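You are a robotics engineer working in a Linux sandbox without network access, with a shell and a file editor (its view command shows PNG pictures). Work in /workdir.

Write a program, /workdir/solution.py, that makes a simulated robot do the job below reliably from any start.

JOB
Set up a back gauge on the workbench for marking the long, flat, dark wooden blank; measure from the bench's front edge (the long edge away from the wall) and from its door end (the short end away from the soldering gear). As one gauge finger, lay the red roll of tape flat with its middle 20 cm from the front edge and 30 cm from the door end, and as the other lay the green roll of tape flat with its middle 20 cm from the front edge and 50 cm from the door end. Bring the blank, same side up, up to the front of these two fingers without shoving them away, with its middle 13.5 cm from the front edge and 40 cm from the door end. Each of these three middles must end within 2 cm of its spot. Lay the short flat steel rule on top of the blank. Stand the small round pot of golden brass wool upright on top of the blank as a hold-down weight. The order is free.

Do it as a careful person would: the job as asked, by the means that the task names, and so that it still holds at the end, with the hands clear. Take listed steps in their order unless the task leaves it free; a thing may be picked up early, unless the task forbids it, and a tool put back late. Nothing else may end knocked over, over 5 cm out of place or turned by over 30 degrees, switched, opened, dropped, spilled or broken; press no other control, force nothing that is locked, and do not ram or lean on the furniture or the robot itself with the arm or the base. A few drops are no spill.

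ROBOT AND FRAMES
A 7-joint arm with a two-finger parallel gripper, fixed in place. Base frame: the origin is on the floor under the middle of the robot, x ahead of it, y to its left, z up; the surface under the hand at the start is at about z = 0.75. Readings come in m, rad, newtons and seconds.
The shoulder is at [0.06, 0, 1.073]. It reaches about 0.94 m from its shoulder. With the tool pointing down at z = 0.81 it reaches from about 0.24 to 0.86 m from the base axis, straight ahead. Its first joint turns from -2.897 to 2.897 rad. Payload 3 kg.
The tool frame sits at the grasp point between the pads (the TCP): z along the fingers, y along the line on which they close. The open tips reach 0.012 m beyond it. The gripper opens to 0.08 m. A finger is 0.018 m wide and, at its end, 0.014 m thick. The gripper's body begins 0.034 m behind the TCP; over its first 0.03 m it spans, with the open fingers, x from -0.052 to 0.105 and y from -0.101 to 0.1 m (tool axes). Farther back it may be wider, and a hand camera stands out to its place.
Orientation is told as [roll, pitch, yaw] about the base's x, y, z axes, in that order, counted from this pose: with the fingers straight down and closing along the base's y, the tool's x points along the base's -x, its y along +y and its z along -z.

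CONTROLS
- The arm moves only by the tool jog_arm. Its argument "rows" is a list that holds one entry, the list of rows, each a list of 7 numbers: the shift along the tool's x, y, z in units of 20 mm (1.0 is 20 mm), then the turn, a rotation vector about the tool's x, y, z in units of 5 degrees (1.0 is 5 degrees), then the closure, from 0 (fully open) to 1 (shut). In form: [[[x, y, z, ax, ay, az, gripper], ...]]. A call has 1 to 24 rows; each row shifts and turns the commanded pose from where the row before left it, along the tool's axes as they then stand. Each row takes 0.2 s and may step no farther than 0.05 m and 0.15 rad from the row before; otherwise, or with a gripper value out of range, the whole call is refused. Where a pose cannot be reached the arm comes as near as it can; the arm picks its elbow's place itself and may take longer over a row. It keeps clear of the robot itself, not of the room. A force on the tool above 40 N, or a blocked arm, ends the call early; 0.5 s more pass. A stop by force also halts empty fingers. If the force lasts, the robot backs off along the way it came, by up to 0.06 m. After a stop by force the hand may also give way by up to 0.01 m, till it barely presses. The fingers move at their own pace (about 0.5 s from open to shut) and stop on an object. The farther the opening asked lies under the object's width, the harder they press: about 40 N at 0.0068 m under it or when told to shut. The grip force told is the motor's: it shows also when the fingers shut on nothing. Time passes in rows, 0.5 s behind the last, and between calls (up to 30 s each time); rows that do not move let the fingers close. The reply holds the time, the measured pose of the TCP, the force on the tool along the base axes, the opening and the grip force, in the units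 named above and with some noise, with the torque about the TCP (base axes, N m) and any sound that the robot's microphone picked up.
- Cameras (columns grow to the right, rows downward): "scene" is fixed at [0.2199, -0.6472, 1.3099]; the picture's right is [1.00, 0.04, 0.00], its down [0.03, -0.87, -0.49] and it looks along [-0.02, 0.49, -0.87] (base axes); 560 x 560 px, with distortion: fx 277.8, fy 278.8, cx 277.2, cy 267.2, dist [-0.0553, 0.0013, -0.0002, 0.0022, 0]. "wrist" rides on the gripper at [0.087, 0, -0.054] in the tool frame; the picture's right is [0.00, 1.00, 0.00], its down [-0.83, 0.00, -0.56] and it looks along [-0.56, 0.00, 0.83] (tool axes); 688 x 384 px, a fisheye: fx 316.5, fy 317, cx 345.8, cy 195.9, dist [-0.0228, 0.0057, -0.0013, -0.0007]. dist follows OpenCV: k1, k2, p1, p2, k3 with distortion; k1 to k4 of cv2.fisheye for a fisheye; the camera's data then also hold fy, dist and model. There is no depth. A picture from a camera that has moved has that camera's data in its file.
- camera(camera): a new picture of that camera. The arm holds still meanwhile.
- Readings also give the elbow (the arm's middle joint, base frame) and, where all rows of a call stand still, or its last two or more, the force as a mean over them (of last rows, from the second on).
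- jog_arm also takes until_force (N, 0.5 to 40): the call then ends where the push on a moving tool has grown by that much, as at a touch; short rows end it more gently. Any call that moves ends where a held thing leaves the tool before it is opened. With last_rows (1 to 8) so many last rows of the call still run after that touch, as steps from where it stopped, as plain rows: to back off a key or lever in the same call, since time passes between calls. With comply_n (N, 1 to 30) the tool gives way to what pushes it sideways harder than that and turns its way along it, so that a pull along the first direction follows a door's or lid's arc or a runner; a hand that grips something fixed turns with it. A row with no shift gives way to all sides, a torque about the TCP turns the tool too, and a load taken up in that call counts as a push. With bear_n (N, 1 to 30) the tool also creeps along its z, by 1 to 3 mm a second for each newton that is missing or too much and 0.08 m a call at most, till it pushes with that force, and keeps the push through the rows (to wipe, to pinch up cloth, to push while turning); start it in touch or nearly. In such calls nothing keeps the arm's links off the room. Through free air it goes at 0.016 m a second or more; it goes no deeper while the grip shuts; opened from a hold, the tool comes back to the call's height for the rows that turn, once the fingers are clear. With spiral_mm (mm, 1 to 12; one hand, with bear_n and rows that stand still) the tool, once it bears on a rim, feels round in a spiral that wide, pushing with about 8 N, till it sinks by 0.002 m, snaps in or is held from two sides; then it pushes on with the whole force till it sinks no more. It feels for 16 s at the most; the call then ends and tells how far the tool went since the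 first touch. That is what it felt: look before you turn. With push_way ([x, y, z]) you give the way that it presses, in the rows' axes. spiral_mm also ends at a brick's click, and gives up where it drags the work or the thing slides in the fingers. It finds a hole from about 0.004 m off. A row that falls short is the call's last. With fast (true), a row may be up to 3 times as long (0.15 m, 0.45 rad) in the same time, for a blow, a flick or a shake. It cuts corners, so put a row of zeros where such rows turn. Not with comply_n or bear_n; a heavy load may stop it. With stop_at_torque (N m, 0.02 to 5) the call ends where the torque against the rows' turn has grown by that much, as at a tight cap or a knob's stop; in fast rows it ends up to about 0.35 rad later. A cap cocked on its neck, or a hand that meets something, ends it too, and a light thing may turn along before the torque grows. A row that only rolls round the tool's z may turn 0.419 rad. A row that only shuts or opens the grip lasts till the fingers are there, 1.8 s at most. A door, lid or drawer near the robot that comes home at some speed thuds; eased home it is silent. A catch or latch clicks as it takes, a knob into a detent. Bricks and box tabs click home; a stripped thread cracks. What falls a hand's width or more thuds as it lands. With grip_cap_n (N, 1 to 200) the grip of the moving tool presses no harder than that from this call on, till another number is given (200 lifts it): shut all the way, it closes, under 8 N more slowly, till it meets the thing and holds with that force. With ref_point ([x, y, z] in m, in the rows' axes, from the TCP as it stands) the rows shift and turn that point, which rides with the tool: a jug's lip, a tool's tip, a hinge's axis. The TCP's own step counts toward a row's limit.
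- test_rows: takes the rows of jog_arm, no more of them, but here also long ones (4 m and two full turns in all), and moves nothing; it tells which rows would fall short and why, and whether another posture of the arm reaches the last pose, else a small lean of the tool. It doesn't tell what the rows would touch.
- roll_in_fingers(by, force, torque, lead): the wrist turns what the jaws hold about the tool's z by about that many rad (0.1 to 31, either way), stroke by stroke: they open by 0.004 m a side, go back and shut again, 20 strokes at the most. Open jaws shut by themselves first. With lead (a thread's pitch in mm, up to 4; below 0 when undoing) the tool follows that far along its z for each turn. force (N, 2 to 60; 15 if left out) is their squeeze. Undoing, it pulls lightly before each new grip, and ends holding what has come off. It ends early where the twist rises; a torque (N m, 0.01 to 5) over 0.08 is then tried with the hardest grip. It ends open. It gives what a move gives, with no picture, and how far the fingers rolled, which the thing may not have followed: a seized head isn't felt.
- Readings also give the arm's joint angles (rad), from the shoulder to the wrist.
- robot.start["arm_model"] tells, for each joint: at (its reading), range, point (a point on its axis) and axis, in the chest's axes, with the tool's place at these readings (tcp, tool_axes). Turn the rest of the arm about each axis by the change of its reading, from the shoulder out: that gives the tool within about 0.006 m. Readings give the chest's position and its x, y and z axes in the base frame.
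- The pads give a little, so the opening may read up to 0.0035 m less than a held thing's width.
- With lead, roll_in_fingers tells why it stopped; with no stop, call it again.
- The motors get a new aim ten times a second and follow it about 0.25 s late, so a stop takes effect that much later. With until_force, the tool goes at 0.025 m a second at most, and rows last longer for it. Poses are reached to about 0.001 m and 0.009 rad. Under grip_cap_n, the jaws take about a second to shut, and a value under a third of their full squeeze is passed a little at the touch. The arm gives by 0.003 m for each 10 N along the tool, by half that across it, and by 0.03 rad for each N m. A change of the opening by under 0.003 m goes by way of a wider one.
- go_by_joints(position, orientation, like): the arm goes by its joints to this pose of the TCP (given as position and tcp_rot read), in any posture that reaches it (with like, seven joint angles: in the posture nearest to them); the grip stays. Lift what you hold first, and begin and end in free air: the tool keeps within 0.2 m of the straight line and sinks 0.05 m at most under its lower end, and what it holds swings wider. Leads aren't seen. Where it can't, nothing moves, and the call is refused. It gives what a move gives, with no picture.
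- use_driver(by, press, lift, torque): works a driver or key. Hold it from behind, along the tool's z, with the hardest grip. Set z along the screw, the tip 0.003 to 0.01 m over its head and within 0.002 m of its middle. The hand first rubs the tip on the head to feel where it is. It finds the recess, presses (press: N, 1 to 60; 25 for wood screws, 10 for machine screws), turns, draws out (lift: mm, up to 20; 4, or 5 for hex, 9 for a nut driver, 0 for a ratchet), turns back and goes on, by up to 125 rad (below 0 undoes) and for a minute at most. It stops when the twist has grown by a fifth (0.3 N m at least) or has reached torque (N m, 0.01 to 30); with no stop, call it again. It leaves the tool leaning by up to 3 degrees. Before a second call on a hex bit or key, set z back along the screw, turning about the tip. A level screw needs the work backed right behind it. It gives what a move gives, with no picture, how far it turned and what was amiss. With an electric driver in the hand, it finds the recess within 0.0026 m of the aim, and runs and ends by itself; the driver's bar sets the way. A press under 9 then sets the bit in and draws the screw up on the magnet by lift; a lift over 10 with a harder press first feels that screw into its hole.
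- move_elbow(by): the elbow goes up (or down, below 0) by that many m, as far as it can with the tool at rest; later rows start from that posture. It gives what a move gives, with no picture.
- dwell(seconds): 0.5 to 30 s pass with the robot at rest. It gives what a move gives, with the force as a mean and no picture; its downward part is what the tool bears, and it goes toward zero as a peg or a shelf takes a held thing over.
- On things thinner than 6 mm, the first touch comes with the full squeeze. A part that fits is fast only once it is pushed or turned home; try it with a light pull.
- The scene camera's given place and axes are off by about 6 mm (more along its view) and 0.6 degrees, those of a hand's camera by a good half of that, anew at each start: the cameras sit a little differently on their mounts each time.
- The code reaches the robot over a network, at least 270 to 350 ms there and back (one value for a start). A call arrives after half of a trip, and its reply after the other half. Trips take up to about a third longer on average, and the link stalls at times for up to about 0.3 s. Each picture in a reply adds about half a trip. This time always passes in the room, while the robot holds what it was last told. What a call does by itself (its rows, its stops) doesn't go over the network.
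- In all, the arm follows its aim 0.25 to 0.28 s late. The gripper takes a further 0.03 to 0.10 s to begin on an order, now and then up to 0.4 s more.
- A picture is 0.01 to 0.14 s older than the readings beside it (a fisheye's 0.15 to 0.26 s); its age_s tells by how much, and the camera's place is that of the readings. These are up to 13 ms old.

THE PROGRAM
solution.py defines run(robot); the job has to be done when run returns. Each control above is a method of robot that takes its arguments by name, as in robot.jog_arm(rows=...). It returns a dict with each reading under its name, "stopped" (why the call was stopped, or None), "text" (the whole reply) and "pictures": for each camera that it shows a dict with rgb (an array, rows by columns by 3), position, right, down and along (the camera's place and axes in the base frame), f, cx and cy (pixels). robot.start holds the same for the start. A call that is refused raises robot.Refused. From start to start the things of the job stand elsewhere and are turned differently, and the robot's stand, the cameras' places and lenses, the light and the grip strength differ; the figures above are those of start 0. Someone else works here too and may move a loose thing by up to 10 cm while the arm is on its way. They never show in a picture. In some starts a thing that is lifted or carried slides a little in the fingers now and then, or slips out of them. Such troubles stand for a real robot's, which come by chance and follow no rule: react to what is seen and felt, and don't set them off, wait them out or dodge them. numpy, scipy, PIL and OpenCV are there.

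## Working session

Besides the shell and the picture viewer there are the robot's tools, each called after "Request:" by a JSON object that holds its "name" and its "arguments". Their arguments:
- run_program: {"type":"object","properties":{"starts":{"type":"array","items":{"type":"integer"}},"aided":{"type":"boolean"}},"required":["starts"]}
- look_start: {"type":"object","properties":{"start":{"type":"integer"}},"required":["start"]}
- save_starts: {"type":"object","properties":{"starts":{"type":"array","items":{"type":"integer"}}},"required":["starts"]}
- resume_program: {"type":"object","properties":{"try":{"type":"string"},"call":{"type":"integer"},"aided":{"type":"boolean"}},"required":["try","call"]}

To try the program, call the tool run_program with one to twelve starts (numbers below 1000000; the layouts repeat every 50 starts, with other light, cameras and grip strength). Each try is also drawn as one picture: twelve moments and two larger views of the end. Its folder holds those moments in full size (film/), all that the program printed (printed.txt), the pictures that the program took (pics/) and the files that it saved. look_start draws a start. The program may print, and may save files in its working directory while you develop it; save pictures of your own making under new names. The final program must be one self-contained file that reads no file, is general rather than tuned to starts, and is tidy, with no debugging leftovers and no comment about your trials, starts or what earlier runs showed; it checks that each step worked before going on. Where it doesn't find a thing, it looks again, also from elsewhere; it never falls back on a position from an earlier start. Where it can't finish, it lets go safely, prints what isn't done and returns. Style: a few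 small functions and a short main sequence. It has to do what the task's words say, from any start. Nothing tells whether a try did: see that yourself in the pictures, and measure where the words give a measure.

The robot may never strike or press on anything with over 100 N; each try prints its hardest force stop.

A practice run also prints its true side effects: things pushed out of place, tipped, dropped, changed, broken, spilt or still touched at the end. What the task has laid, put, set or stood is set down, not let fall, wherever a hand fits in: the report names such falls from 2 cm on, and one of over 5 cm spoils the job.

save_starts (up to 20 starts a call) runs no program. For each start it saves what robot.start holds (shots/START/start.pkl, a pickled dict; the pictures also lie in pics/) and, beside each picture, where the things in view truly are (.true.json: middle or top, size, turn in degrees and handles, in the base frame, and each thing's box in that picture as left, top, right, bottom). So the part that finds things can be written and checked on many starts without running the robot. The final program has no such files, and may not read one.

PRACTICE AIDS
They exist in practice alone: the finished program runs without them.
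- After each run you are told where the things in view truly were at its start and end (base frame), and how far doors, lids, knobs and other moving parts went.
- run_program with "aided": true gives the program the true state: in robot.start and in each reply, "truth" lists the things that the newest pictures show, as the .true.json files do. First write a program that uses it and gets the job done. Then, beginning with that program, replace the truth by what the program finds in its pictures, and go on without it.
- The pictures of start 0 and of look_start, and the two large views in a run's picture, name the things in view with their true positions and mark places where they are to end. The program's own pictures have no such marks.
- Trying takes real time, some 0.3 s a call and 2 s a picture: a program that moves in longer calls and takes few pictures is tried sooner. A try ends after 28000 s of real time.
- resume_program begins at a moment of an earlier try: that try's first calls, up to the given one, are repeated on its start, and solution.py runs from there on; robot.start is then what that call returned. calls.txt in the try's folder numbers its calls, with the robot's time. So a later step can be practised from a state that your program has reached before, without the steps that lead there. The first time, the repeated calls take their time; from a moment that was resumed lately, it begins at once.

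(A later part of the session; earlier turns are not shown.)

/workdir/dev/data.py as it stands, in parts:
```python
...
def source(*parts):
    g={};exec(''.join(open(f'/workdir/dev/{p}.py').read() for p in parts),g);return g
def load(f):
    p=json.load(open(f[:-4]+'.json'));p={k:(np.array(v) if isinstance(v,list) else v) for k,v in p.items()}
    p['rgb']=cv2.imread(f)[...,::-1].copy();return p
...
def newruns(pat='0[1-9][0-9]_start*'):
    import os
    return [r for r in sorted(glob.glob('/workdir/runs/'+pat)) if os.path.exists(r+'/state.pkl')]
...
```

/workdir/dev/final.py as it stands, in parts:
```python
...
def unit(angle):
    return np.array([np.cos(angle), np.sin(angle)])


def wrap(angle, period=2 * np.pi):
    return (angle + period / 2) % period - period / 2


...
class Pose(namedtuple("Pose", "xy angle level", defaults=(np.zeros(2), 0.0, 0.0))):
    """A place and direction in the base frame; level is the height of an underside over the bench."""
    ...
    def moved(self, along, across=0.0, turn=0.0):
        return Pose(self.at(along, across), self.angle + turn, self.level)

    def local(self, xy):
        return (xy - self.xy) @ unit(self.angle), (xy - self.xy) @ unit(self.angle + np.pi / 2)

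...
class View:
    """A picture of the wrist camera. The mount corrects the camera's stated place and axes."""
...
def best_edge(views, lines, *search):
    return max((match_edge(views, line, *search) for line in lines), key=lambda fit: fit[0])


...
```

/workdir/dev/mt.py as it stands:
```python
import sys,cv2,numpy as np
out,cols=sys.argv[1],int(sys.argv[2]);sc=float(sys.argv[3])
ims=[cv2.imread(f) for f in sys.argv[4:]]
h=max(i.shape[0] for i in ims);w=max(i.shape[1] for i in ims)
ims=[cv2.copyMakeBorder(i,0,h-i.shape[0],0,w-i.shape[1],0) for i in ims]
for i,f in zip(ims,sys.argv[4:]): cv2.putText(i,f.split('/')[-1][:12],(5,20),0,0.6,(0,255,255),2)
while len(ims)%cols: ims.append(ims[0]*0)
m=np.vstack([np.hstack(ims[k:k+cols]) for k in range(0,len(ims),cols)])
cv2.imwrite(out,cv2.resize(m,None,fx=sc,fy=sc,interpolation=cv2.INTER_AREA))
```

Request:
{"name": "run_program", "arguments": {"starts": [101,102,103,104,105,106,107,108,109,110]}}

```text
start 101: the program ran to its end; ended at 287 s after 158 calls; force stops 0; side effects: none; picture: runs/037_start101/film.png
truly, at the start (base frame, m): insulating tape middle [0.72, 0.22, 0.759], turned -90.0 degrees; workbench front top [0.52, 0.18, 0.75], turned -90.0 degrees; insulating tape middle [0.72, 0.32, 0.759], turned -90.0 degrees; dark timber offcut middle [0.478, -0.068, 0.765], turned -90.0 degrees; steel rule middle [0.74, 0.13, 0.751], turned -90.0 degrees; brass wool tip cleaner middle [0.731, 0.103, 0.764], turned 110.0 degrees; soldering iron middle [0.768, -0.305, 0.789], turned 0.0 degrees; large cross screwdriver middle [0.774, -0.024, 0.795], turned -178.0 degrees; player front panel middle [0.822, 0.022, 0.789], turned -5.0 degrees; player top cover middle [0.837, -0.07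, 0.765], turned -95.0 degrees; iron stand middle [0.779, -0.305, 0.779], turned -90.0 degrees; solder reel middle [0.736, -0.378, 0.761], turned 0.0 degrees
truly, at the end (base frame, m): insulating tape middle [0.591, 0.405, 0.759], turned -90.0 degrees; workbench front top [0.52, 0.18, 0.75], turned -90.0 degrees; insulating tape middle [0.592, 0.203, 0.759], turned -90.0 degrees; dark timber offcut middle [0.53, 0.301, 0.765], turned -88.0 degrees; steel rule middle [0.53, 0.232, 0.776], turned 92.0 degrees; brass wool tip cleaner middle [0.528, 0.335, 0.788], turned 127.0 degrees; tweezers leg middle [0.864, 0.26, 0.755], turned to -0.0 degrees (shut 0.0, open 4.0); desoldering pump middle [0.823, 0.425, 0.759], turned -35.0 degrees; steel tweezers middle [0.853, 0.258, 0.751], turned -173.0 degrees; player front panel middle [0.822, 0.022, 0.789], turned -5.0 degrees; pump plunger middle [0.858, 0.401, 0.763], slid to 0.034 (shut 0.0, open 0.036); red lead plug middle [0.877, 0.092, 0.789], turned -113.0 degrees; black lead plug middle [0.884, 0.108, 0.789], turned -113.0 degrees; blown fuse middle [0.888, 0.32, 0.756], turned -14.0 degrees; red test probe middle [0.896, 0.204, 0.755], turned -155.0 degrees; large cross screwdriver middle [0.774, -0.024, 0.795], turned -178.0 degrees
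truly, parts that move: tweezers leg turns from 0 (shut) to 4 (open) degrees: -0 at the start, -0 to -0 on the way, -0 at the end; meter dial turns from 0 (shut) to 180 (open) degrees: 90 at the start, 90 to 90 on the way, 90 at the end; pump plunger slides from 0 (shut) to 36 (open) mm: 34 at the start, 34 to 34 on the way, 34 at the end; pump release button slides from 0 (shut) to 2 (open) mm: -0 at the start, -0 to -0 on the way, -0 at the end; narrow ribbon cable turns from -12 (shut) to 80 (open) degrees: 2 at the start, 2 to 2 on the way, 2 at the end; wide ribbon cable turns from -12 (shut) to 80 (open) degrees: -0 at the start, -0 to -0 on the way, -0 at the end; volume shaft turns from 0 (shut) to 270 (open) degrees: 0 at the start, 0 to 0 on the way, 0 at the end
end t=286 pics=43 cpu=16  front0.63/0.13 red gre bla pot rul

start 102: the program ran to its end; ended at 294 s after 164 calls; force stops 0; side effects: none; picture: runs/037_start102/film.png
truly, at the start (base frame, m): insulating tape middle [0.691, 0.177, 0.759], turned 76.0 degrees; workbench front top [0.47, 0.13, 0.75], turned -90.0 degrees; insulating tape middle [0.658, 0.263, 0.759], turned 84.0 degrees; dark timber offcut middle [0.434, 0.051, 0.765], turned -90.0 degrees; steel rule middle [0.69, 0.08, 0.751], turned -90.0 degrees; brass wool tip cleaner middle [0.72, 0.064, 0.764], turned 103.0 degrees; player front panel middle [0.772, -0.028, 0.789], turned -5.0 degrees; large cross screwdriver middle [0.724, -0.074, 0.795], turned -178.0 degrees; player top cover middle [0.787, -0.12, 0.765], turned -95.0 degrees; red lead plug middle [0.827, 0.042, 0.789], turned -113.0 degrees; black lead plug middle [0.834, 0.058, 0.789], turned -113.0 degrees; white vape middle [0.834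, -0.152, 0.791], turned -76.0 degrees; meter dial middle [0.874, 0.042, 0.796], turned to 90.0 degrees (shut 0.0, open 180.0); oval cap middle [0.865, -0.098, 0.792], turned -112.0 degrees; multimeter middle [0.892, 0.034, 0.787], turned -113.0 degrees; soldering iron middle [0.717, -0.355, 0.789], turned 0.0 degrees
truly, at the end (base frame, m): insulating tape middle [0.543, 0.354, 0.759], turned 76.0 degrees; workbench front top [0.47, 0.13, 0.75], turned -90.0 degrees; insulating tape middle [0.541, 0.154, 0.759], turned 86.0 degrees; dark timber offcut middle [0.48, 0.251, 0.765], turned -88.0 degrees; steel rule middle [0.482, 0.182, 0.776], turned -88.0 degrees; brass wool tip cleaner middle [0.477, 0.282, 0.788], turned 120.0 degrees; tweezers leg middle [0.814, 0.209, 0.755], turned to -0.0 degrees (shut 0.0, open 4.0); steel tweezers middle [0.803, 0.208, 0.751], turned -173.0 degrees; desoldering pump middle [0.773, 0.375, 0.759], turned -35.0 degrees; player front panel middle [0.772, -0.028, 0.789], turned -5.0 degrees; pump plunger middle [0.808, 0.351, 0.763], slid to 0.034 (shut 0.0, open 0.036); red lead plug middle [0.827, 0.042, 0.789], turned -113.0 degrees; black lead plug middle [0.834, 0.058, 0.789], turned -113.0 degrees; blown fuse middle [0.838, 0.269, 0.756], turned -14.0 degrees; red test probe middle [0.846, 0.154, 0.755], turned -155.0 degrees; large cross screwdriver middle [0.724, -0.074, 0.795], turned -178.0 degrees
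truly, parts that move: meter dial turns from 0 (shut) to 180 (open) degrees: 90 at the start, 90 to 90 on the way, 90 at the end; tweezers leg turns from 0 (shut) to 4 (open) degrees: -0 at the start, -0 to -0 on the way, -0 at the end; pump plunger slides from 0 (shut) to 36 (open) mm: 34 at the start, 34 to 34 on the way, 34 at the end; narrow ribbon cable turns from -12 (shut) to 80 (open) degrees: 2 at the start, 2 to 2 on the way, 2 at the end; pump release button slides from 0 (shut) to 2 (open) mm: -0 at the start, -0 to -0 on the way, -0 at the end; wide ribbon cable turns from -12 (shut) to 80 (open) degrees: -0 at the start, -0 to -0 on the way, -0 at the end; volume shaft turns from 0 (shut) to 270 (open) degrees: 0 at the start, 0 to 0 on the way, 0 at the end
end t=294 pics=46 cpu=16  front0.51/0.13 red moved:gre gre bla pot rul

start 103: the program ran to its end; ended at 282 s after 157 calls; force stops 0; side effects: none; picture: runs/037_start103/film.png
truly, at the start (base frame, m): insulating tape middle [0.354, 0.684, 0.759], turned 143.0 degrees; workbench front top [0.24, 0.495, 0.75], turned -45.0 degrees; insulating tape middle [0.283, 0.735, 0.759], turned -45.0 degrees; dark timber offcut middle [0.235, 0.411, 0.765], turned -45.0 degrees; steel rule middle [0.431, 0.615, 0.751], turned -45.0 degrees; brass wool tip cleaner middle [0.429, 0.602, 0.764], turned -68.0 degrees; player front panel middle [0.565, 0.597, 0.789], turned 40.0 degrees
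truly, at the end (base frame, m): insulating tape middle [0.134, 0.704, 0.759], turned 145.0 degrees; workbench front top [0.24, 0.495, 0.75], turned -45.0 degrees; insulating tape middle [0.276, 0.562, 0.759], turned -45.0 degrees; dark timber offcut middle [0.163, 0.59, 0.765], turned -43.0 degrees; steel rule middle [0.213, 0.54, 0.776], turned 137.0 degrees; brass wool tip cleaner middle [0.138, 0.611, 0.788], turned -50.0 degrees; tweezers leg middle [0.428, 0.795, 0.755], turned to -0.0 degrees (shut 0.0, open 4.0); steel tweezers middle [0.421, 0.786, 0.751], turned -128.0 degrees; desoldering pump middle [0.281, 0.883, 0.759], turned 10.0 degrees; pump release button middle [0.3, 0.886, 0.771], slid to -0.0 (shut 0.0, open 0.002); player front panel middle [0.565, 0.597, 0.789], turned 40.0 degrees; pump plunger middle [0.323, 0.89, 0.763], slid to 0.034 (shut 0.0, open 0.036); red lead plug middle [0.555, 0.685, 0.789], turned -68.0 degrees; black lead plug middle [0.548, 0.702, 0.789], turned -68.0 degrees; blown fuse middle [0.402, 0.854, 0.756], turned 31.0 degrees; red test probe middle [0.489, 0.778, 0.755], turned -110.0 degrees
truly, parts that move: tweezers leg turns from 0 (shut) to 4 (open) degrees: -0 at the start, -0 to -0 on the way, -0 at the end; pump release button slides from 0 (shut) to 2 (open) mm: -0 at the start, -0 to -0 on the way, -0 at the end; pump plunger slides from 0 (shut) to 36 (open) mm: 34 at the start, 34 to 34 on the way, 34 at the end; meter dial turns from 0 (shut) to 180 (open) degrees: 90 at the start, 90 to 90 on the way, 90 at the end; narrow ribbon cable turns from -12 (shut) to 80 (open) degrees: 2 at the start, 2 to 2 on the way, 2 at the end
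end t=282 pics=43 cpu=16  front0.56/0.16 red gre bla pot rul

start 104: the program ran to its end; ended at 296 s after 160 calls; force stops 0; side effects: none; picture: runs/037_start104/film.png
truly, at the start (base frame, m): insulating tape middle [0.389, 0.629, 0.759], turned -45.0 degrees; workbench front top [0.276, 0.46, 0.75], turned -45.0 degrees; insulating tape middle [0.318, 0.7, 0.759], turned -45.0 degrees; dark timber offcut middle [0.519, 0.118, 0.765], turned -45.0 degrees; steel rule middle [0.467, 0.58, 0.751], turned -45.0 degrees; brass wool tip cleaner middle [0.488, 0.516, 0.764], turned -45.0 degrees; large cross screwdriver middle [0.6, 0.495, 0.795], turned -133.0 degrees; player front panel middle [0.601, 0.562, 0.789], turned 40.0 degrees; player top cover middle [0.677, 0.507, 0.765], turned -50.0 degrees; soldering iron middle [0.794, 0.292, 0.789], turned 45.0 degrees
truly, at the end (base frame, m): insulating tape middle [0.169, 0.668, 0.759], turned -45.0 degrees; workbench front top [0.276, 0.46, 0.75], turned -45.0 degrees; insulating tape middle [0.312, 0.526, 0.759], turned -45.0 degrees; dark timber offcut middle [0.197, 0.553, 0.765], turned -43.0 degrees; steel rule middle [0.249, 0.504, 0.776], turned -43.0 degrees; brass wool tip cleaner middle [0.173, 0.574, 0.788], turned -28.0 degrees; tweezers leg middle [0.463, 0.76, 0.755], turned to -0.0 degrees (shut 0.0, open 4.0); steel tweezers middle [0.456, 0.751, 0.751], turned -128.0 degrees; desoldering pump middle [0.316, 0.848, 0.759], turned 10.0 degrees; player front panel middle [0.601, 0.562, 0.789], turned 40.0 degrees; pump plunger middle [0.358, 0.855, 0.763], slid to 0.034 (shut 0.0, open 0.036); red lead plug middle [0.59, 0.65, 0.789], turned -68.0 degrees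; black lead plug middle [0.583, 0.667, 0.789], turned -68.0 degrees; blown fuse middle [0.437, 0.819, 0.756], turned 31.0 degrees; red test probe middle [0.524, 0.743, 0.755], turned -110.0 degrees; large cross screwdriver middle [0.6, 0.495, 0.795], turned -133.0 degrees
truly, parts that move: tweezers leg turns from 0 (shut) to 4 (open) degrees: -0 at the start, -0 to -0 on the way, -0 at the end; pump plunger slides from 0 (shut) to 36 (open) mm: 34 at the start, 34 to 34 on the way, 34 at the end; narrow ribbon cable turns from -12 (shut) to 80 (open) degrees: 2 at the start, 2 to 2 on the way, 2 at the end; pump release button slides from 0 (shut) to 2 (open) mm: -0 at the start, -0 to -0 on the way, -0 at the end; meter dial turns from 0 (shut) to 180 (open) degrees: 90 at the start, 90 to 90 on the way, 90 at the end; select button slides from 0 (shut) to 2 (open) mm: -0 at the start, -0 to -0 on the way, -0 at the end; wide ribbon cable turns from -12 (shut) to 80 (open) degrees: -0 at the start, -0 to -0 on the way, -0 at the end; volume shaft turns from 0 (shut) to 270 (open) degrees: 0 at the start, 0 to 0 on the way, 0 at the end
end t=296 pics=44 cpu=16  front0.63/0.14 red gre bla pot rul

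start 105: the program ran to its end; ended at 336 s after 175 calls; force stops 0; side effects: none; picture: runs/037_start105/film.png
truly, at the start (base frame, m): insulating tape middle [0.354, 0.665, 0.759], turned -45.0 degrees; workbench front top [0.24, 0.495, 0.75], turned -45.0 degrees; insulating tape middle [0.295, 0.729, 0.759], turned -145.0 degrees; dark timber offcut middle [0.432, 0.221, 0.765], turned -45.0 degrees; steel rule middle [0.431, 0.615, 0.751], turned -45.0 degrees; brass wool tip cleaner middle [0.44, 0.621, 0.764], turned -105.0 degrees
truly, at the end (base frame, m): insulating tape middle [0.131, 0.704, 0.759], turned -45.0 degrees; workbench front top [0.24, 0.495, 0.75], turned -45.0 degrees; insulating tape middle [0.274, 0.563, 0.759], turned -145.0 degrees; dark timber offcut middle [0.161, 0.589, 0.765], turned -43.0 degrees; steel rule middle [0.21, 0.54, 0.776], turned 137.0 degrees; brass wool tip cleaner middle [0.137, 0.611, 0.788], turned -102.0 degrees; tweezers leg middle [0.428, 0.795, 0.755], turned to -0.0 degrees (shut 0.0, open 4.0); desoldering pump middle [0.281, 0.883, 0.759], turned 10.0 degrees; steel tweezers middle [0.421, 0.786, 0.751], turned -128.0 degrees; player front panel middle [0.565, 0.597, 0.789], turned 40.0 degrees; pump plunger middle [0.323, 0.89, 0.763], slid to 0.034 (shut 0.0, open 0.036); red lead plug middle [0.555, 0.685, 0.789], turned -68.0 degrees; black lead plug middle [0.548, 0.702, 0.789], turned -68.0 degrees; blown fuse middle [0.402, 0.854, 0.756], turned 31.0 degrees; red test probe middle [0.489, 0.778, 0.755], turned -110.0 degrees; large cross screwdriver middle [0.564, 0.531, 0.795], turned -133.0 degrees
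truly, parts that move: tweezers leg turns from 0 (shut) to 4 (open) degrees: -0 at the start, -0 to -0 on the way, -0 at the end; pump plunger slides from 0 (shut) to 36 (open) mm: 34 at the start, 34 to 34 on the way, 34 at the end; pump release button slides from 0 (shut) to 2 (open) mm: -0 at the start, -0 to -0 on the way, -0 at the end; meter dial turns from 0 (shut) to 180 (open) degrees: 90 at the start, 90 to 90 on the way, 90 at the end; narrow ribbon cable turns from -12 (shut) to 80 (open) degrees: 2 at the start, 2 to 2 on the way, 2 at the end
end t=336 pics=48 cpu=17  front0.52/0.18 red gre bla pot LOST pot rul

start 106: the program ran to its end; ended at 351 s after 175 calls; force stops 0; side effects: none; picture: runs/037_start106/film.png
truly, at the start (base frame, m): insulating tape middle [0.38, 0.57, 0.759], turned 0.0 degrees; workbench front top [0.42, 0.37, 0.75], turned 0.0 degrees; insulating tape middle [0.28, 0.57, 0.759], turned 0.0 degrees; dark timber offcut middle [0.743, 0.363, 0.765], turned 0.0 degrees; steel rule middle [0.47, 0.59, 0.751], turned 0.0 degrees; brass wool tip cleaner middle [0.503, 0.519, 0.763], turned -3.0 degrees
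truly, at the end (base frame, m): insulating tape middle [0.19, 0.339, 0.759], turned 6.0 degrees; workbench front top [0.42, 0.37, 0.75], turned 0.0 degrees; insulating tape middle [0.388, 0.365, 0.759], turned 7.0 degrees; dark timber offcut middle [0.299, 0.291, 0.765], turned 9.0 degrees; steel rule middle [0.367, 0.301, 0.776], turned 8.0 degrees; brass wool tip cleaner middle [0.267, 0.286, 0.788], turned -2.0 degrees; player front panel middle [0.568, 0.652, 0.789], turned 83.0 degrees
truly, parts that move: pump plunger slides from 0 (shut) to 36 (open) mm: 34 at the start, 34 to 34 on the way, 34 at the end; pump release button slides from 0 (shut) to 2 (open) mm: -0 at the start, -0 to -0 on the way, -0 at the end; tweezers leg turns from 0 (shut) to 4 (open) degrees: -0 at the start, -0 to -0 on the way, -0 at the end; meter dial turns from 0 (shut) to 180 (open) degrees: 90 at the start, 90 to 90 on the way, 90 at the end; narrow ribbon cable turns from -12 (shut) to 80 (open) degrees: 2 at the start, 2 to 2 on the way, 2 at the end
end t=351 pics=46 cpu=18  front0.13/0.12 red gre bla pot drag rul

start 107: the program ran to its end; ended at 434 s after 238 calls; force stops 0; side effects: none; picture: runs/037_start107/film.png
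truly, at the start (base frame, m): insulating tape middle [0.368, 0.622, 0.759], turned -113.0 degrees; workbench front top [0.24, 0.424, 0.75], turned -45.0 degrees; insulating tape middle [0.283, 0.665, 0.759], turned -45.0 degrees; dark timber offcut middle [0.504, 0.169, 0.765], turned -45.0 degrees; steel rule middle [0.431, 0.545, 0.751], turned -45.0 degrees; brass wool tip cleaner middle [0.453, 0.481, 0.764], turned -45.0 degrees; soldering iron middle [0.758, 0.256, 0.789], turned 45.0 degrees; large cross screwdriver middle [0.564, 0.46, 0.795], turned -133.0 degrees; player top cover middle [0.641, 0.472, 0.765], turned -50.0 degrees; player front panel middle [0.565, 0.526, 0.789], turned 40.0 degrees; iron stand middle [0.767, 0.264, 0.779], turned -45.0 degrees; solder reel middle [0.787, 0.182, 0.761], turned 45.0 degrees; white vape middle [0.697, 0.483, 0.791], turned -31.0 degrees; cleaning dish middle [0.765, 0.366, 0.76], turned -45.0 degrees
truly, at the end (base frame, m): insulating tape middle [0.137, 0.63, 0.759], turned -114.0 degrees; workbench front top [0.24, 0.424, 0.75], turned -45.0 degrees; insulating tape middle [0.278, 0.49, 0.759], turned -45.0 degrees; dark timber offcut middle [0.164, 0.518, 0.765], turned -43.0 degrees; steel rule middle [0.214, 0.469, 0.776], turned -43.0 degrees; brass wool tip cleaner middle [0.141, 0.539, 0.788], turned -40.0 degrees; tweezers leg middle [0.428, 0.724, 0.755], turned to -0.0 degrees (shut 0.0, open 4.0); steel tweezers middle [0.421, 0.715, 0.751], turned -128.0 degrees; desoldering pump middle [0.281, 0.812, 0.759], turned 10.0 degrees; pump release button middle [0.3, 0.816, 0.771], slid to -0.0 (shut 0.0, open 0.002); player front panel middle [0.565, 0.526, 0.789], turned 40.0 degrees;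 pump plunger middle [0.323, 0.82, 0.763], slid to 0.034 (shut 0.0, open 0.036); red lead plug middle [0.555, 0.614, 0.789], turned -68.0 degrees; black lead plug middle [0.548, 0.631, 0.789], turned -68.0 degrees; blown fuse middle [0.402, 0.783, 0.756], turned 31.0 degrees; red test probe middle [0.489, 0.707, 0.755], turned -110.0 degrees
truly, parts that move: tweezers leg turns from 0 (shut) to 4 (open) degrees: -0 at the start, -0 to -0 on the way, -0 at the end; meter dial turns from 0 (shut) to 180 (open) degrees: 90 at the start, 90 to 90 on the way, 90 at the end; pump release button slides from 0 (shut) to 2 (open) mm: -0 at the start, -0 to -0 on the way, -0 at the end; pump plunger slides from 0 (shut) to 36 (open) mm: 34 at the start, 34 to 34 on the way, 34 at the end; narrow ribbon cable turns from -12 (shut) to 80 (open) degrees: 2 at the start, 2 to 2 on the way, 2 at the end; select button slides from 0 (shut) to 2 (open) mm: -0 at the start, -0 to -0 on the way, -0 at the end; wide ribbon cable turns from -12 (shut) to 80 (open) degrees: -0 at the start, -0 to -0 on the way, -0 at the end
end t=434 pics=59 cpu=24  front0.56/0.13 red gre bla STOPPED bla pot LOST pot rul LOST drag rul

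start 108: the program ran to its end; ended at 335 s after 175 calls; force stops 0; side effects: none; picture: runs/037_start108/film.png
truly, at the start (base frame, m): insulating tape middle [0.3, 0.623, 0.759], turned -88.0 degrees; workbench front top [0.205, 0.46, 0.75], turned -45.0 degrees; insulating tape middle [0.247, 0.7, 0.759], turned -45.0 degrees; dark timber offcut middle [0.248, 0.383, 0.765], turned -45.0 degrees; steel rule middle [0.361, 0.533, 0.751], turned 45.0 degrees; brass wool tip cleaner middle [0.408, 0.563, 0.764], turned 51.0 degrees; player front panel middle [0.53, 0.562, 0.789], turned 40.0 degrees; large cross screwdriver middle [0.529, 0.495, 0.795], turned -133.0 degrees; player top cover middle [0.606, 0.507, 0.765], turned -50.0 degrees; red lead plug middle [0.519, 0.65, 0.789], turned -68.0 degrees; black lead plug middle [0.513, 0.666, 0.789], turned -68.0 degrees; white vape middle [0.662, 0.518, 0.791], turned -31.0 degrees; meter dial middle [0.553, 0.683, 0.796], turned to 90.0 degrees (shut 0.0, open 180.0); oval cap middle [0.645, 0.578, 0.792], turned -67.0 degrees; multimeter middle [0.571, 0.69, 0.787], turned -68.0 degrees; tweezers leg middle [0.392, 0.76, 0.755], turned to -0.0 degrees (shut 0.0, open 4.0)
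truly, at the end (base frame, m): insulating tape middle [0.097, 0.666, 0.759], turned -89.0 degrees; workbench front top [0.205, 0.46, 0.75], turned -45.0 degrees; insulating tape middle [0.238, 0.525, 0.759], turned -45.0 degrees; dark timber offcut middle [0.124, 0.555, 0.765], turned -43.0 degrees; steel rule middle [0.175, 0.506, 0.776], turned 136.0 degrees; brass wool tip cleaner middle [0.098, 0.578, 0.788], turned 82.0 degrees; tweezers leg middle [0.392, 0.76, 0.755], turned to -0.0 degrees (shut 0.0, open 4.0); desoldering pump middle [0.246, 0.848, 0.759], turned 10.0 degrees; steel tweezers middle [0.385, 0.751, 0.751], turned -128.0 degrees; pump release button middle [0.264, 0.851, 0.771], slid to -0.0 (shut 0.0, open 0.002); player front panel middle [0.53, 0.562, 0.789], turned 40.0 degrees; pump plunger middle [0.287, 0.855, 0.763], slid to 0.034 (shut 0.0, open 0.036); red lead plug middle [0.519, 0.65, 0.789], turned -68.0 degrees; black lead plug middle [0.513, 0.666, 0.789], turned -68.0 degrees; blown fuse middle [0.366, 0.819, 0.756], turned 31.0 degrees; red test probe middle [0.453, 0.743, 0.755], turned -110.0 degrees
truly, parts that move: meter dial turns from 0 (shut) to 180 (open) degrees: 90 at the start, 90 to 90 on the way, 90 at the end; tweezers leg turns from 0 (shut) to 4 (open) degrees: -0 at the start, -0 to -0 on the way, -0 at the end; pump release button slides from 0 (shut) to 2 (open) mm: -0 at the start, -0 to -0 on the way, -0 at the end; pump plunger slides from 0 (shut) to 36 (open) mm: 34 at the start, 34 to 34 on the way, 34 at the end; narrow ribbon cable turns from -12 (shut) to 80 (open) degrees: 2 at the start, 2 to 2 on the way, 2 at the end
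end t=334 pics=47 cpu=19  front0.60/0.17 red gre bla pot drag rul

start 109: the program ran to its end; ended at 298 s after 160 calls; force stops 0; side effects: none; picture: runs/037_start109/film.png
truly, at the start (base frame, m): insulating tape middle [0.361, 0.685, 0.759], turned -9.0 degrees; workbench front top [0.24, 0.495, 0.75], turned -45.0 degrees; insulating tape middle [0.283, 0.735, 0.759], turned -45.0 degrees; dark timber offcut middle [0.505, 0.217, 0.765], turned -45.0 degrees; steel rule middle [0.431, 0.615, 0.751], turned -45.0 degrees; brass wool tip cleaner middle [0.453, 0.551, 0.764], turned -45.0 degrees
truly, at the end (base frame, m): insulating tape middle [0.133, 0.705, 0.759], turned -9.0 degrees; workbench front top [0.24, 0.495, 0.75], turned -45.0 degrees; insulating tape middle [0.276, 0.563, 0.759], turned -45.0 degrees; dark timber offcut middle [0.162, 0.588, 0.765], turned -42.0 degrees; steel rule middle [0.212, 0.539, 0.776], turned 137.0 degrees; brass wool tip cleaner middle [0.139, 0.608, 0.788], turned -28.0 degrees; tweezers leg middle [0.428, 0.795, 0.755], turned to -0.0 degrees (shut 0.0, open 4.0); steel tweezers middle [0.421, 0.786, 0.751], turned -128.0 degrees; desoldering pump middle [0.281, 0.883, 0.759], turned 10.0 degrees; player front panel middle [0.565, 0.597, 0.789], turned 40.0 degrees; red lead plug middle [0.555, 0.685, 0.789], turned -68.0 degrees; pump plunger middle [0.323, 0.89, 0.763], slid to 0.034 (shut 0.0, open 0.036); black lead plug middle [0.548, 0.702, 0.789], turned -68.0 degrees; blown fuse middle [0.402, 0.854, 0.756], turned 31.0 degrees; red test probe middle [0.489, 0.778, 0.755], turned -110.0 degrees; large cross screwdriver middle [0.564, 0.531, 0.795], turned -133.0 degrees
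truly, parts that move: tweezers leg turns from 0 (shut) to 4 (open) degrees: -0 at the start, -0 to -0 on the way, -0 at the end; meter dial turns from 0 (shut) to 180 (open) degrees: 90 at the start, 90 to 90 on the way, 90 at the end; pump plunger slides from 0 (shut) to 36 (open) mm: 34 at the start, 34 to 34 on the way, 34 at the end; pump release button slides from 0 (shut) to 2 (open) mm: -0 at the start, -0 to -0 on the way, -0 at the end; narrow ribbon cable turns from -12 (shut) to 80 (open) degrees: 2 at the start, 2 to 2 on the way, 2 at the end; select button slides from 0 (shut) to 2 (open) mm: -0 at the start, -0 to -0 on the way, -0 at the end; wide ribbon cable turns from -12 (shut) to 80 (open) degrees: -0 at the start, -0 to -0 on the way, -0 at the end
end t=298 pics=44 cpu=17  front0.50/0.16 red gre bla pot rul

start 110: the program ran to its end; ended at 327 s after 178 calls; force stops 0; side effects: none; picture: runs/037_start110/film.png
truly, at the start (base frame, m): insulating tape middle [0.363, 0.616, 0.759], turned -139.0 degrees; workbench front top [0.24, 0.424, 0.75], turned -45.0 degrees; insulating tape middle [0.283, 0.665, 0.759], turned -45.0 degrees; dark timber offcut middle [0.579, 0.12, 0.765], turned -45.0 degrees; steel rule middle [0.431, 0.545, 0.751], turned -45.0 degrees; brass wool tip cleaner middle [0.425, 0.512, 0.764], turned 135.0 degrees
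truly, at the end (base frame, m): insulating tape middle [0.133, 0.633, 0.759], turned -145.0 degrees; workbench front top [0.24, 0.424, 0.75], turned -45.0 degrees; insulating tape middle [0.275, 0.492, 0.759], turned -45.0 degrees; dark timber offcut middle [0.161, 0.52, 0.765], turned -43.0 degrees; steel rule middle [0.211, 0.47, 0.776], turned 137.0 degrees; brass wool tip cleaner middle [0.137, 0.541, 0.788], turned 153.0 degrees; tweezers leg middle [0.428, 0.724, 0.755], turned to -0.0 degrees (shut 0.0, open 4.0); desoldering pump middle [0.281, 0.812, 0.759], turned 10.0 degrees; steel tweezers middle [0.421, 0.715, 0.751], turned -128.0 degrees; pump release button middle [0.3, 0.816, 0.771], slid to -0.0 (shut 0.0, open 0.002); player front panel middle [0.565, 0.526, 0.789], turned 40.0 degrees; pump plunger middle [0.323, 0.82, 0.763], slid to 0.034 (shut 0.0, open 0.036); red lead plug middle [0.555, 0.614, 0.789], turned -68.0 degrees; black lead plug middle [0.548, 0.631, 0.789], turned -68.0 degrees; blown fuse middle [0.402, 0.783, 0.756], turned 31.0 degrees; red test probe middle [0.489, 0.707, 0.755], turned -110.0 degrees
truly, parts that move: meter dial turns from 0 (shut) to 180 (open) degrees: 90 at the start, 90 to 90 on the way, 90 at the end; tweezers leg turns from 0 (shut) to 4 (open) degrees: -0 at the start, -0 to -0 on the way, -0 at the end; pump release button slides from 0 (shut) to 2 (open) mm: -0 at the start, -0 to -0 on the way, -0 at the end; pump plunger slides from 0 (shut) to 36 (open) mm: 34 at the start, 34 to 34 on the way, 34 at the end; narrow ribbon cable turns from -12 (shut) to 80 (open) degrees: 2 at the start, 2 to 2 on the way, 2 at the end
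end t=326 pics=47 cpu=16  front0.50/0.16 red gre bla pot LOST pot rul
```

```bash
cd /workdir && head -20 runs/037_start106/log.txt; python3 dev/mt.py dev/m.png 3 0.7 $(ls runs/037_start106/pics/*wrist.png | head -12); cat runs/037_start106/pics/000_wrist.json | head -c 600
```

```text
front 0.13 alt 0.12 None
corner 0.22 None
corner 0.60 None
  see 6 red tape 0.79 (0.490 0.453) 0 0.000 
  see 7 red tape 0.93 (0.488 0.456) 0 0.000 
 close 7 red tape 0.12 True t=24
  see 10 green tape 0.78 (0.388 0.454) 0 0.000 
  see 11 green tape 0.90/0.00 (0.389 0.458) 0 0.000 
 close 11 green tape 0.12 True t=39
  see 2 green tape 0.52/-0.00 (0.395 0.445) 0 0.000 
  see 4 red tape 0.80/0.00 (0.488 0.451) 0 0.000 
  see 4 green tape 0.72/0.00 (0.391 0.452) 0 0.000 
  see 6 red tape 0.79/0.00 (0.490 0.453) 0 0.000 
  see 7 red tape 0.92/0.00 (0.488 0.456) 0 0.000 
  see 7 green tape 0.74/0.11 (0.387 0.458) 0 0.000 
  see 8 red tape 0.81/0.00 (0.490 0.453) 0 0.000 
  see 10 green tape 0.78/0.00 (0.388 0.454) 0 0.000 
  see 11 green tape 0.91/0.00 (0.389 0.458) 0 0.000 
  see 12 red tape 0.93/0.00 (0.486 0.455) 0 0.000 
  see 13 red tape 0.85/0.00 (0.487 0.454) 0 0.000 
{"position": [0.4125, 0.0166, 1.0096], "right": [-0.0019, 1.0, -0.001], "down": [0.8271, 0.0021, 0.562], "along": [0.562, 0.0003, -0.8271], "f": 316.5, "cx": 345.8, "cy": 195.9, "fy": 317.0, "dist": [-0.0228, 0.0057, -0.0013, -0.0007], "model": "fisheye", "age_s": 0.198}
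```

View /workdir/dev/m.png

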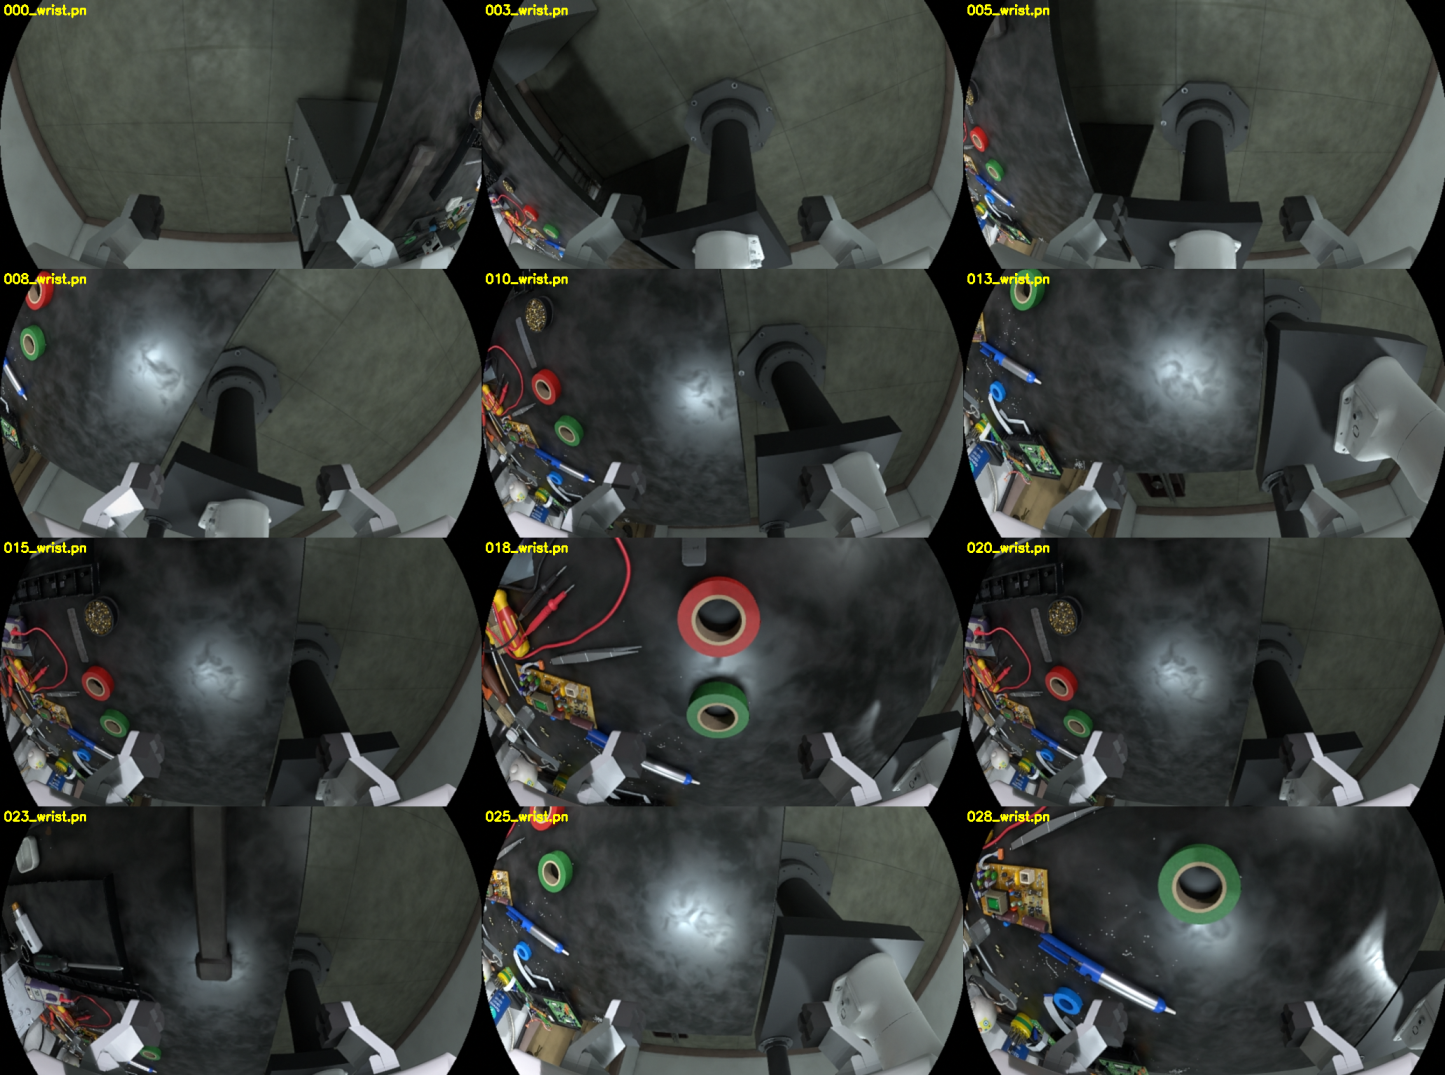

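```bash
cd /workdir && cat dev/data.py; ls shots | wc -l; python3 - <<'E'
import pickle,json,glob,numpy as np,os
rows=[]
for d in sorted(glob.glob('shots/*'),key=lambda s:int(s.split('/')[1])):
    st=pickle.load(open(d+'/start.pkl','rb'))
    T=[]
    for f in glob.glob(d+'/pics/*.true.json'):
        j=json.load(open(f));T+=j if isinstance(j,list) else j.get('things',[])
    b=[t for t in T if t['name']=='workbench front']
    if not b: print(d,'no bench');continue
    yaw=np.radians(b[0]['yaw']);u=np.array([np.cos(yaw),np.sin(yaw)]);v=np.array([-u[1],u[0]]);o=np.array(b[0]['top'][:2])-.52*u-.13*v
    sc=st['pictures']['scene'];p=np.array(sc['position']);a=np.array(sc['along']);hit=p+a*(0.75-p[2])/a[2]
    S=np.array([.06,0]);br=lambda x:np.degrees(np.arctan2(x[1]-S[1],x[0]-S[0]));n=np.degrees(yaw)+90
    w=lambda x:(x+180)%360-180
    rows.append((int(d.split('/')[1]),w(n),w(br(p)-n),w(br(hit)-n),w(br(st['position'])-n),(p[:2]-o)@u,(p[:2]-o)@v,(hit[:2]-o)@u,(hit[:2]-o)@v,(S-o)@u,(S-o)@v))
R=np.array(rows);np.set_printoptions(suppress=True,precision=2,linewidth=200)
print('normal camB hitB handB cam_u cam_v hit_u hit_v S_u S_v');print(R.min(0)[1:]);print(R.max(0)[1:])
print(np.sort(R[:,4]).round())
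print(sorted(set((R[:,0]%50).astype(int))))
print(np.unique(R[:,1]))
E
```

```text
import sys,json,glob,pickle,cv2,numpy as np
np.set_printoptions(precision=3,suppress=True,linewidth=200)
def source(*parts):
    g={};exec(''.join(open(f'/workdir/dev/{p}.py').read() for p in parts),g);return g
def load(f):
    p=json.load(open(f[:-4]+'.json'));p={k:(np.array(v) if isinstance(v,list) else v) for k,v in p.items()}
    p['rgb']=cv2.imread(f)[...,::-1].copy();return p
RUNS=sorted(glob.glob('/workdir/runs/01[23]_start*'),key=lambda r:int(r.split('start')[1]))
def dataset(run,Pose):
    T=json.load(open(run+'/truth.json'));F=sorted(glob.glob(run+'/pics/*wrist.png'))
    b=[t for t in T[0]['truth'] if t['name']=='workbench front'][0]
    p=Pose(np.array(b['top'][:2]),np.radians(b['yaw']));B=Pose(p.at(-0.52,-0.13),p.angle)
    return B,[(e['tag'],f,e['truth']) for e,f in zip(T,F)]
def montage(ims,cols,out='/workdir/dev/m.png',sc=1):
    ims=[np.clip(i if i.ndim==3 else np.dstack([i]*3),0,255).astype('u1') for i in ims]
    h=max(i.shape[0] for i in ims)+2;w=max(i.shape[1] for i in ims)+2
    ims=[cv2.copyMakeBorder(i,0,h-i.shape[0],0,w-i.shape[1],0,value=(0,0,255)) for i in ims]
    while len(ims)%cols: ims.append(ims[0]*0)
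    m=np.vstack([np.hstack(ims[k:k+cols]) for k in range(0,len(ims),cols)])
    cv2.imwrite(out,cv2.resize(m[...,::-1],None,fx=sc,fy=sc,interpolation=cv2.INTER_AREA))
def newruns(pat='0[1-9][0-9]_start*'):
    import os
    return [r for r in sorted(glob.glob('/workdir/runs/'+pat)) if os.path.exists(r+'/state.pkl')]
def newset(run,Pose):
    S=pickle.load(open(run+'/state.pkl','rb'));T=json.load(open(run+'/truth.json'));F=sorted(glob.glob(run+'/pics/*wrist.png'))[1:]
    return Pose(*S['bench']),S['mount'],[(k+1,f,t) for k,(f,t) in enumerate(zip(F,T))]
def allsets(Pose):
    M=pickle.load(open('/workdir/dev/mounts.pkl','rb'))
    for r in RUNS:
        B,D=dataset(r,Pose);yield r,B,M[r],[d for d in D if not d[0].startswith(('held','lost','start'))]
    for r in newruns():
        yield (r,*newset(r,Pose))
114
normal camB hitB handB cam_u cam_v hit_u hit_v S_u S_v
[ -90.   -100.57  -53.57  -88.34    0.     -0.64    0.29   -0.08    0.16   -0.35]
[ 90.   120.99  56.19  72.63   1.35   0.45   0.84   0.65   0.79  -0.24]
[-88. -88. -55. -40. -39. -33. -30. -27. -27. -26. -24. -24. -21. -21. -20. -19. -19. -18. -17. -15. -14. -14. -14. -13. -10. -10.  -8.  -8.  -7.  -6.  -6.  -6.  -6.  -4.  -4.  -4.  -3.  -1.   1.
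   1.   2.   2.   3.   4.   6.   7.   8.   9.  10.  11.  11.  11.  12.  13.  14.  15.  15.  17.  17.  17.  17.  18.  18.  20.  21.  21.  21.  22.  25.  25.  27.  27.  28.  28.  28.  28.  30.  30.
  30.  33.  33.  35.  35.  37.  37.  37.  38.  38.  40.  41.  42.  44.  44.  46.  47.  48.  48.  48.  51.  53.  54.  55.  56.  56.  56.  58.  59.  63.  64.  65.  65.  66.  67.  73.]
[np.int64(0), np.int64(1), np.int64(2), np.int64(3), np.int64(4), np.int64(5), np.int64(6), np.int64(7), np.int64(8), np.int64(9), np.int64(10), np.int64(11), np.int64(12), np.int64(13), np.int64(14), np.int64(15), np.int64(16), np.int64(17), np.int64(18), np.int64(19), np.int64(20), np.int64(21), np.int64(22), np.int64(23), np.int64(24), np.int64(25), np.int64(26), np.int64(27), np.int64(28), np.int64(29), np.int64(30), np.int64(31), np.int64(32), np.int64(33), np.int64(34), np.int64(35), np.int64(36), np.int64(37), np.int64(38), np.int64(39)]
[-90. -45.   0.  45.  90.]
```

```bash
cd /workdir/dev && cat > t25.py <<'E'
from data import *
from multiprocessing import Pool
g=source('a_head','a_view','a_arm','a_scene');globals().update(g)
def one(r):
    S=pickle.load(open(r+'/state.pkl','rb'));B=Pose(*S['bench']);F=sorted(glob.glob(r+'/pics/*wrist.png'))
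    z=np.zeros(6);V=[View(load(f),z) for f in F[:8]]
    lines=[Pose(0.35*unit(w),w-np.pi/2) for w in np.radians(np.arange(0,360,2))]
    out=[]
    for vs in (V[1:4],V[1:2],V[2:3],V[3:4]):
        c,l=best_edge(vs,lines,0.7,0.25,0.008,0.15)
        ok=abs(B.local(l.xy)[1])<0.03 and abs(wrap(l.angle-B.angle))<0.08
        out.append('%.2f%s'%(c,'+' if ok else '-')+('(v%.2f)'%B.local(vs[0].xy)[1] if len(vs)==1 else ''))
    fine=[]
    for n,m in ((5,z),(14,S['mount'])):
        V=[View(load(f),m) for f in F[:n]];V=[v for v in V if B.local(v.xy)[1]>0.02]
        fine.append('%.2f'%best_edge(V,[B.moved(0.45,0,t) for t in np.linspace(-.02,.02,9)],0.45,0.024,0.002)[0])
    return r[14:],*out,'fine',*fine
R=[r for r in newruns() if int(r[14:17])>=25 and '026_start33' not in r]
with Pool(8) as p:
    for o in p.map(one,R): print(*o)
E
nproc; time python3 t25.py
```

```text
2
025_start50 0.64+ 0.51+(v0.17) 0.67+(v0.23) 0.45+(v0.16) fine 0.45 0.45
025_start56 0.26+ 0.25-(v-0.15) 0.22-(v0.09) 0.51+(v0.24) fine 0.49 0.32
025_start67 0.53+ 0.60+(v0.22) 0.72+(v0.24) 0.31-(v0.13) fine 0.49 0.44
025_start70 0.34+ 0.48+(v0.26) 0.46+(v0.26) 0.33-(v0.14) fine 0.40 0.36
025_start73 0.62+ 0.49+(v0.17) 0.68+(v0.23) 0.40+(v0.15) fine 0.61 0.49
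025_start75 0.52+ 0.68+(v0.24) 0.57+(v0.22) 0.26+(v0.07) fine 0.49 0.42
026_start30 0.65+ 0.68+(v0.18) 0.59+(v0.13) 0.36+(v-0.04) fine 0.57 0.45
026_start31 0.33+ 0.52+(v0.26) 0.31-(v0.14) 0.28+(v-0.07) fine 0.43 0.42
026_start32 0.45+ 0.57+(v0.28) 0.42+(v0.19) 0.31+(v-0.01) fine 0.35 0.29
026_start34 0.62+ 0.64+(v0.23) 0.47+(v0.18) 0.35+(v0.01) fine 0.45 0.39
026_start35 0.31+ 0.41+(v0.14) 0.27+(v-0.06) 0.27+(v-0.15) fine 0.40 0.38
026_start36 0.52+ 0.57+(v0.17) 0.46+(v0.08) 0.26+(v-0.11) fine 0.50 0.41
026_start37 0.64+ 0.30+(v0.03) 0.60+(v0.19) 0.65+(v0.22) fine 0.25 0.33
026_start38 0.60+ 0.68+(v0.23) 0.42+(v0.14) 0.29+(v-0.05) fine 0.50 0.44
026_start39 0.56+ 0.61+(v0.18) 0.50+(v0.10) 0.29+(v-0.09) fine 0.57 0.46
036_start33 0.41+ 0.47+(v0.28) 0.38-(v0.20) 0.25+(v0.01) fine 0.59 0.46
036_start36 0.54+ 0.58+(v0.18) 0.51+(v0.10) 0.26+(v-0.09) fine 0.54 0.42
036_start383 0.43+ 0.48+(v0.28) 0.37-(v0.20) 0.28+(v0.01) fine 0.60 0.45
036_start39 0.56+ 0.61+(v0.18) 0.50+(v0.10) 0.29+(v-0.09) fine 0.56 0.46
036_start550 0.52+ 0.64+(v0.21) 0.68+(v0.22) 0.28-(v0.10) fine 0.53 0.49
036_start86 0.55+ 0.59+(v0.18) 0.50+(v0.09) 0.26+(v-0.09) fine 0.51 0.45
037_start101 0.65+ 0.39+(v0.06) 0.67+(v0.18) 0.63+(v0.17) fine 0.55 0.46
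037_start102 0.63+ 0.44+(v0.18) 0.69+(v0.25) 0.48+(v0.19) fine 0.42 0.41
037_start103 0.60+ 0.65+(v0.17) 0.54+(v0.12) 0.30+(v-0.06) fine 0.46 0.48
037_start104 0.62+ 0.45+(v0.08) 0.68+(v0.17) 0.55+(v0.14) fine 0.48 0.41
037_start105 0.56+ 0.62+(v0.18) 0.49+(v0.10) 0.30+(v-0.09) fine 0.57 0.42
037_start106 0.13- 0.25-(v-0.41) 0.27-(v-0.17) 0.22-(v0.09) fine 0.09 0.03
037_start107 0.60+ 0.29+(v0.08) 0.71+(v0.21) 0.73+(v0.21) fine 0.44 0.39
037_start108 0.64+ 0.68+(v0.20) 0.70+(v0.22) 0.33-(v0.11) fine 0.44 0.43
037_start109 0.55+ 0.61+(v0.17) 0.52+(v0.10) 0.28+(v-0.09) fine 0.53 0.45
037_start110 0.55+ 0.64+(v0.22) 0.37+(v0.14) 0.29+(v-0.04) fine 0.54 0.42
real	0m28.125s
user	0m54.377s
sys	0m1.045s
```

```bash
cd /workdir && python3 - <<'E'
import pickle,json,glob,numpy as np,os,collections
C=collections.Counter();H=[]
for d in sorted(glob.glob('shots/*'),key=lambda s:int(s.split('/')[1])):
    st=pickle.load(open(d+'/start.pkl','rb'))
    T=[]
    for f in glob.glob(d+'/pics/*.true.json'):
        j=json.load(open(f));T+=j if isinstance(j,list) else j.get('things',[])
    b=[t for t in T if t['name']=='workbench front']
    yaw=np.radians(b[0]['yaw']);u=np.array([np.cos(yaw),np.sin(yaw)]);v=np.array([-u[1],u[0]]);o=np.array(b[0]['top'][:2])-.52*u-.13*v
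    sc=st['pictures']['scene'];p=np.array(sc['position']);a=np.array(sc['along']);hit=p+a*(0.75-p[2])/a[2]
    S=np.array([.06,0]);br=lambda x:np.arctan2(x[1]-S[1],x[0]-S[0])
    H.append(round(np.degrees((br(hit)-yaw-np.pi/2+np.pi)%(2*np.pi)-np.pi)))
    for name,h in (('hit',br(hit)),('hand',br(st['position']))):
        h=np.clip(h,-1.35,1.35)
        n=sum((S+0.527*np.array([np.cos(h+t),np.sin(h+t)])-o)@v>0.05 for t in(-.5,0,.5));C[name,int(n)]+=1
print(sorted(H));print(sorted(C.items()))
E
```

```text
[-54, -50, -44, -34, -31, -24, -22, -13, -7, -3, -3, -2, 1, 3, 5, 8, 8, 12, 12, 14, 14, 15, 17, 17, 17, 18, 18, 18, 19, 20, 20, 20, 21, 21, 21, 21, 21, 22, 22, 22, 22, 22, 22, 22, 23, 23, 23, 23, 23, 24, 24, 24, 24, 24, 25, 25, 25, 25, 26, 26, 27, 27, 27, 27, 28, 28, 28, 29, 29, 29, 29, 29, 30, 30, 31, 31, 31, 32, 32, 32, 32, 33, 33, 34, 34, 35, 35, 35, 35, 35, 36, 37, 37, 38, 38, 38, 40, 41, 41, 41, 42, 42, 43, 43, 44, 44, 47, 48, 49, 50, 52, 55, 56, 56]
[(('hand', 0), 2), (('hand', 1), 2), (('hand', 2), 61), (('hand', 3), 49), (('hit', 1), 1), (('hit', 2), 82), (('hit', 3), 31)]
```

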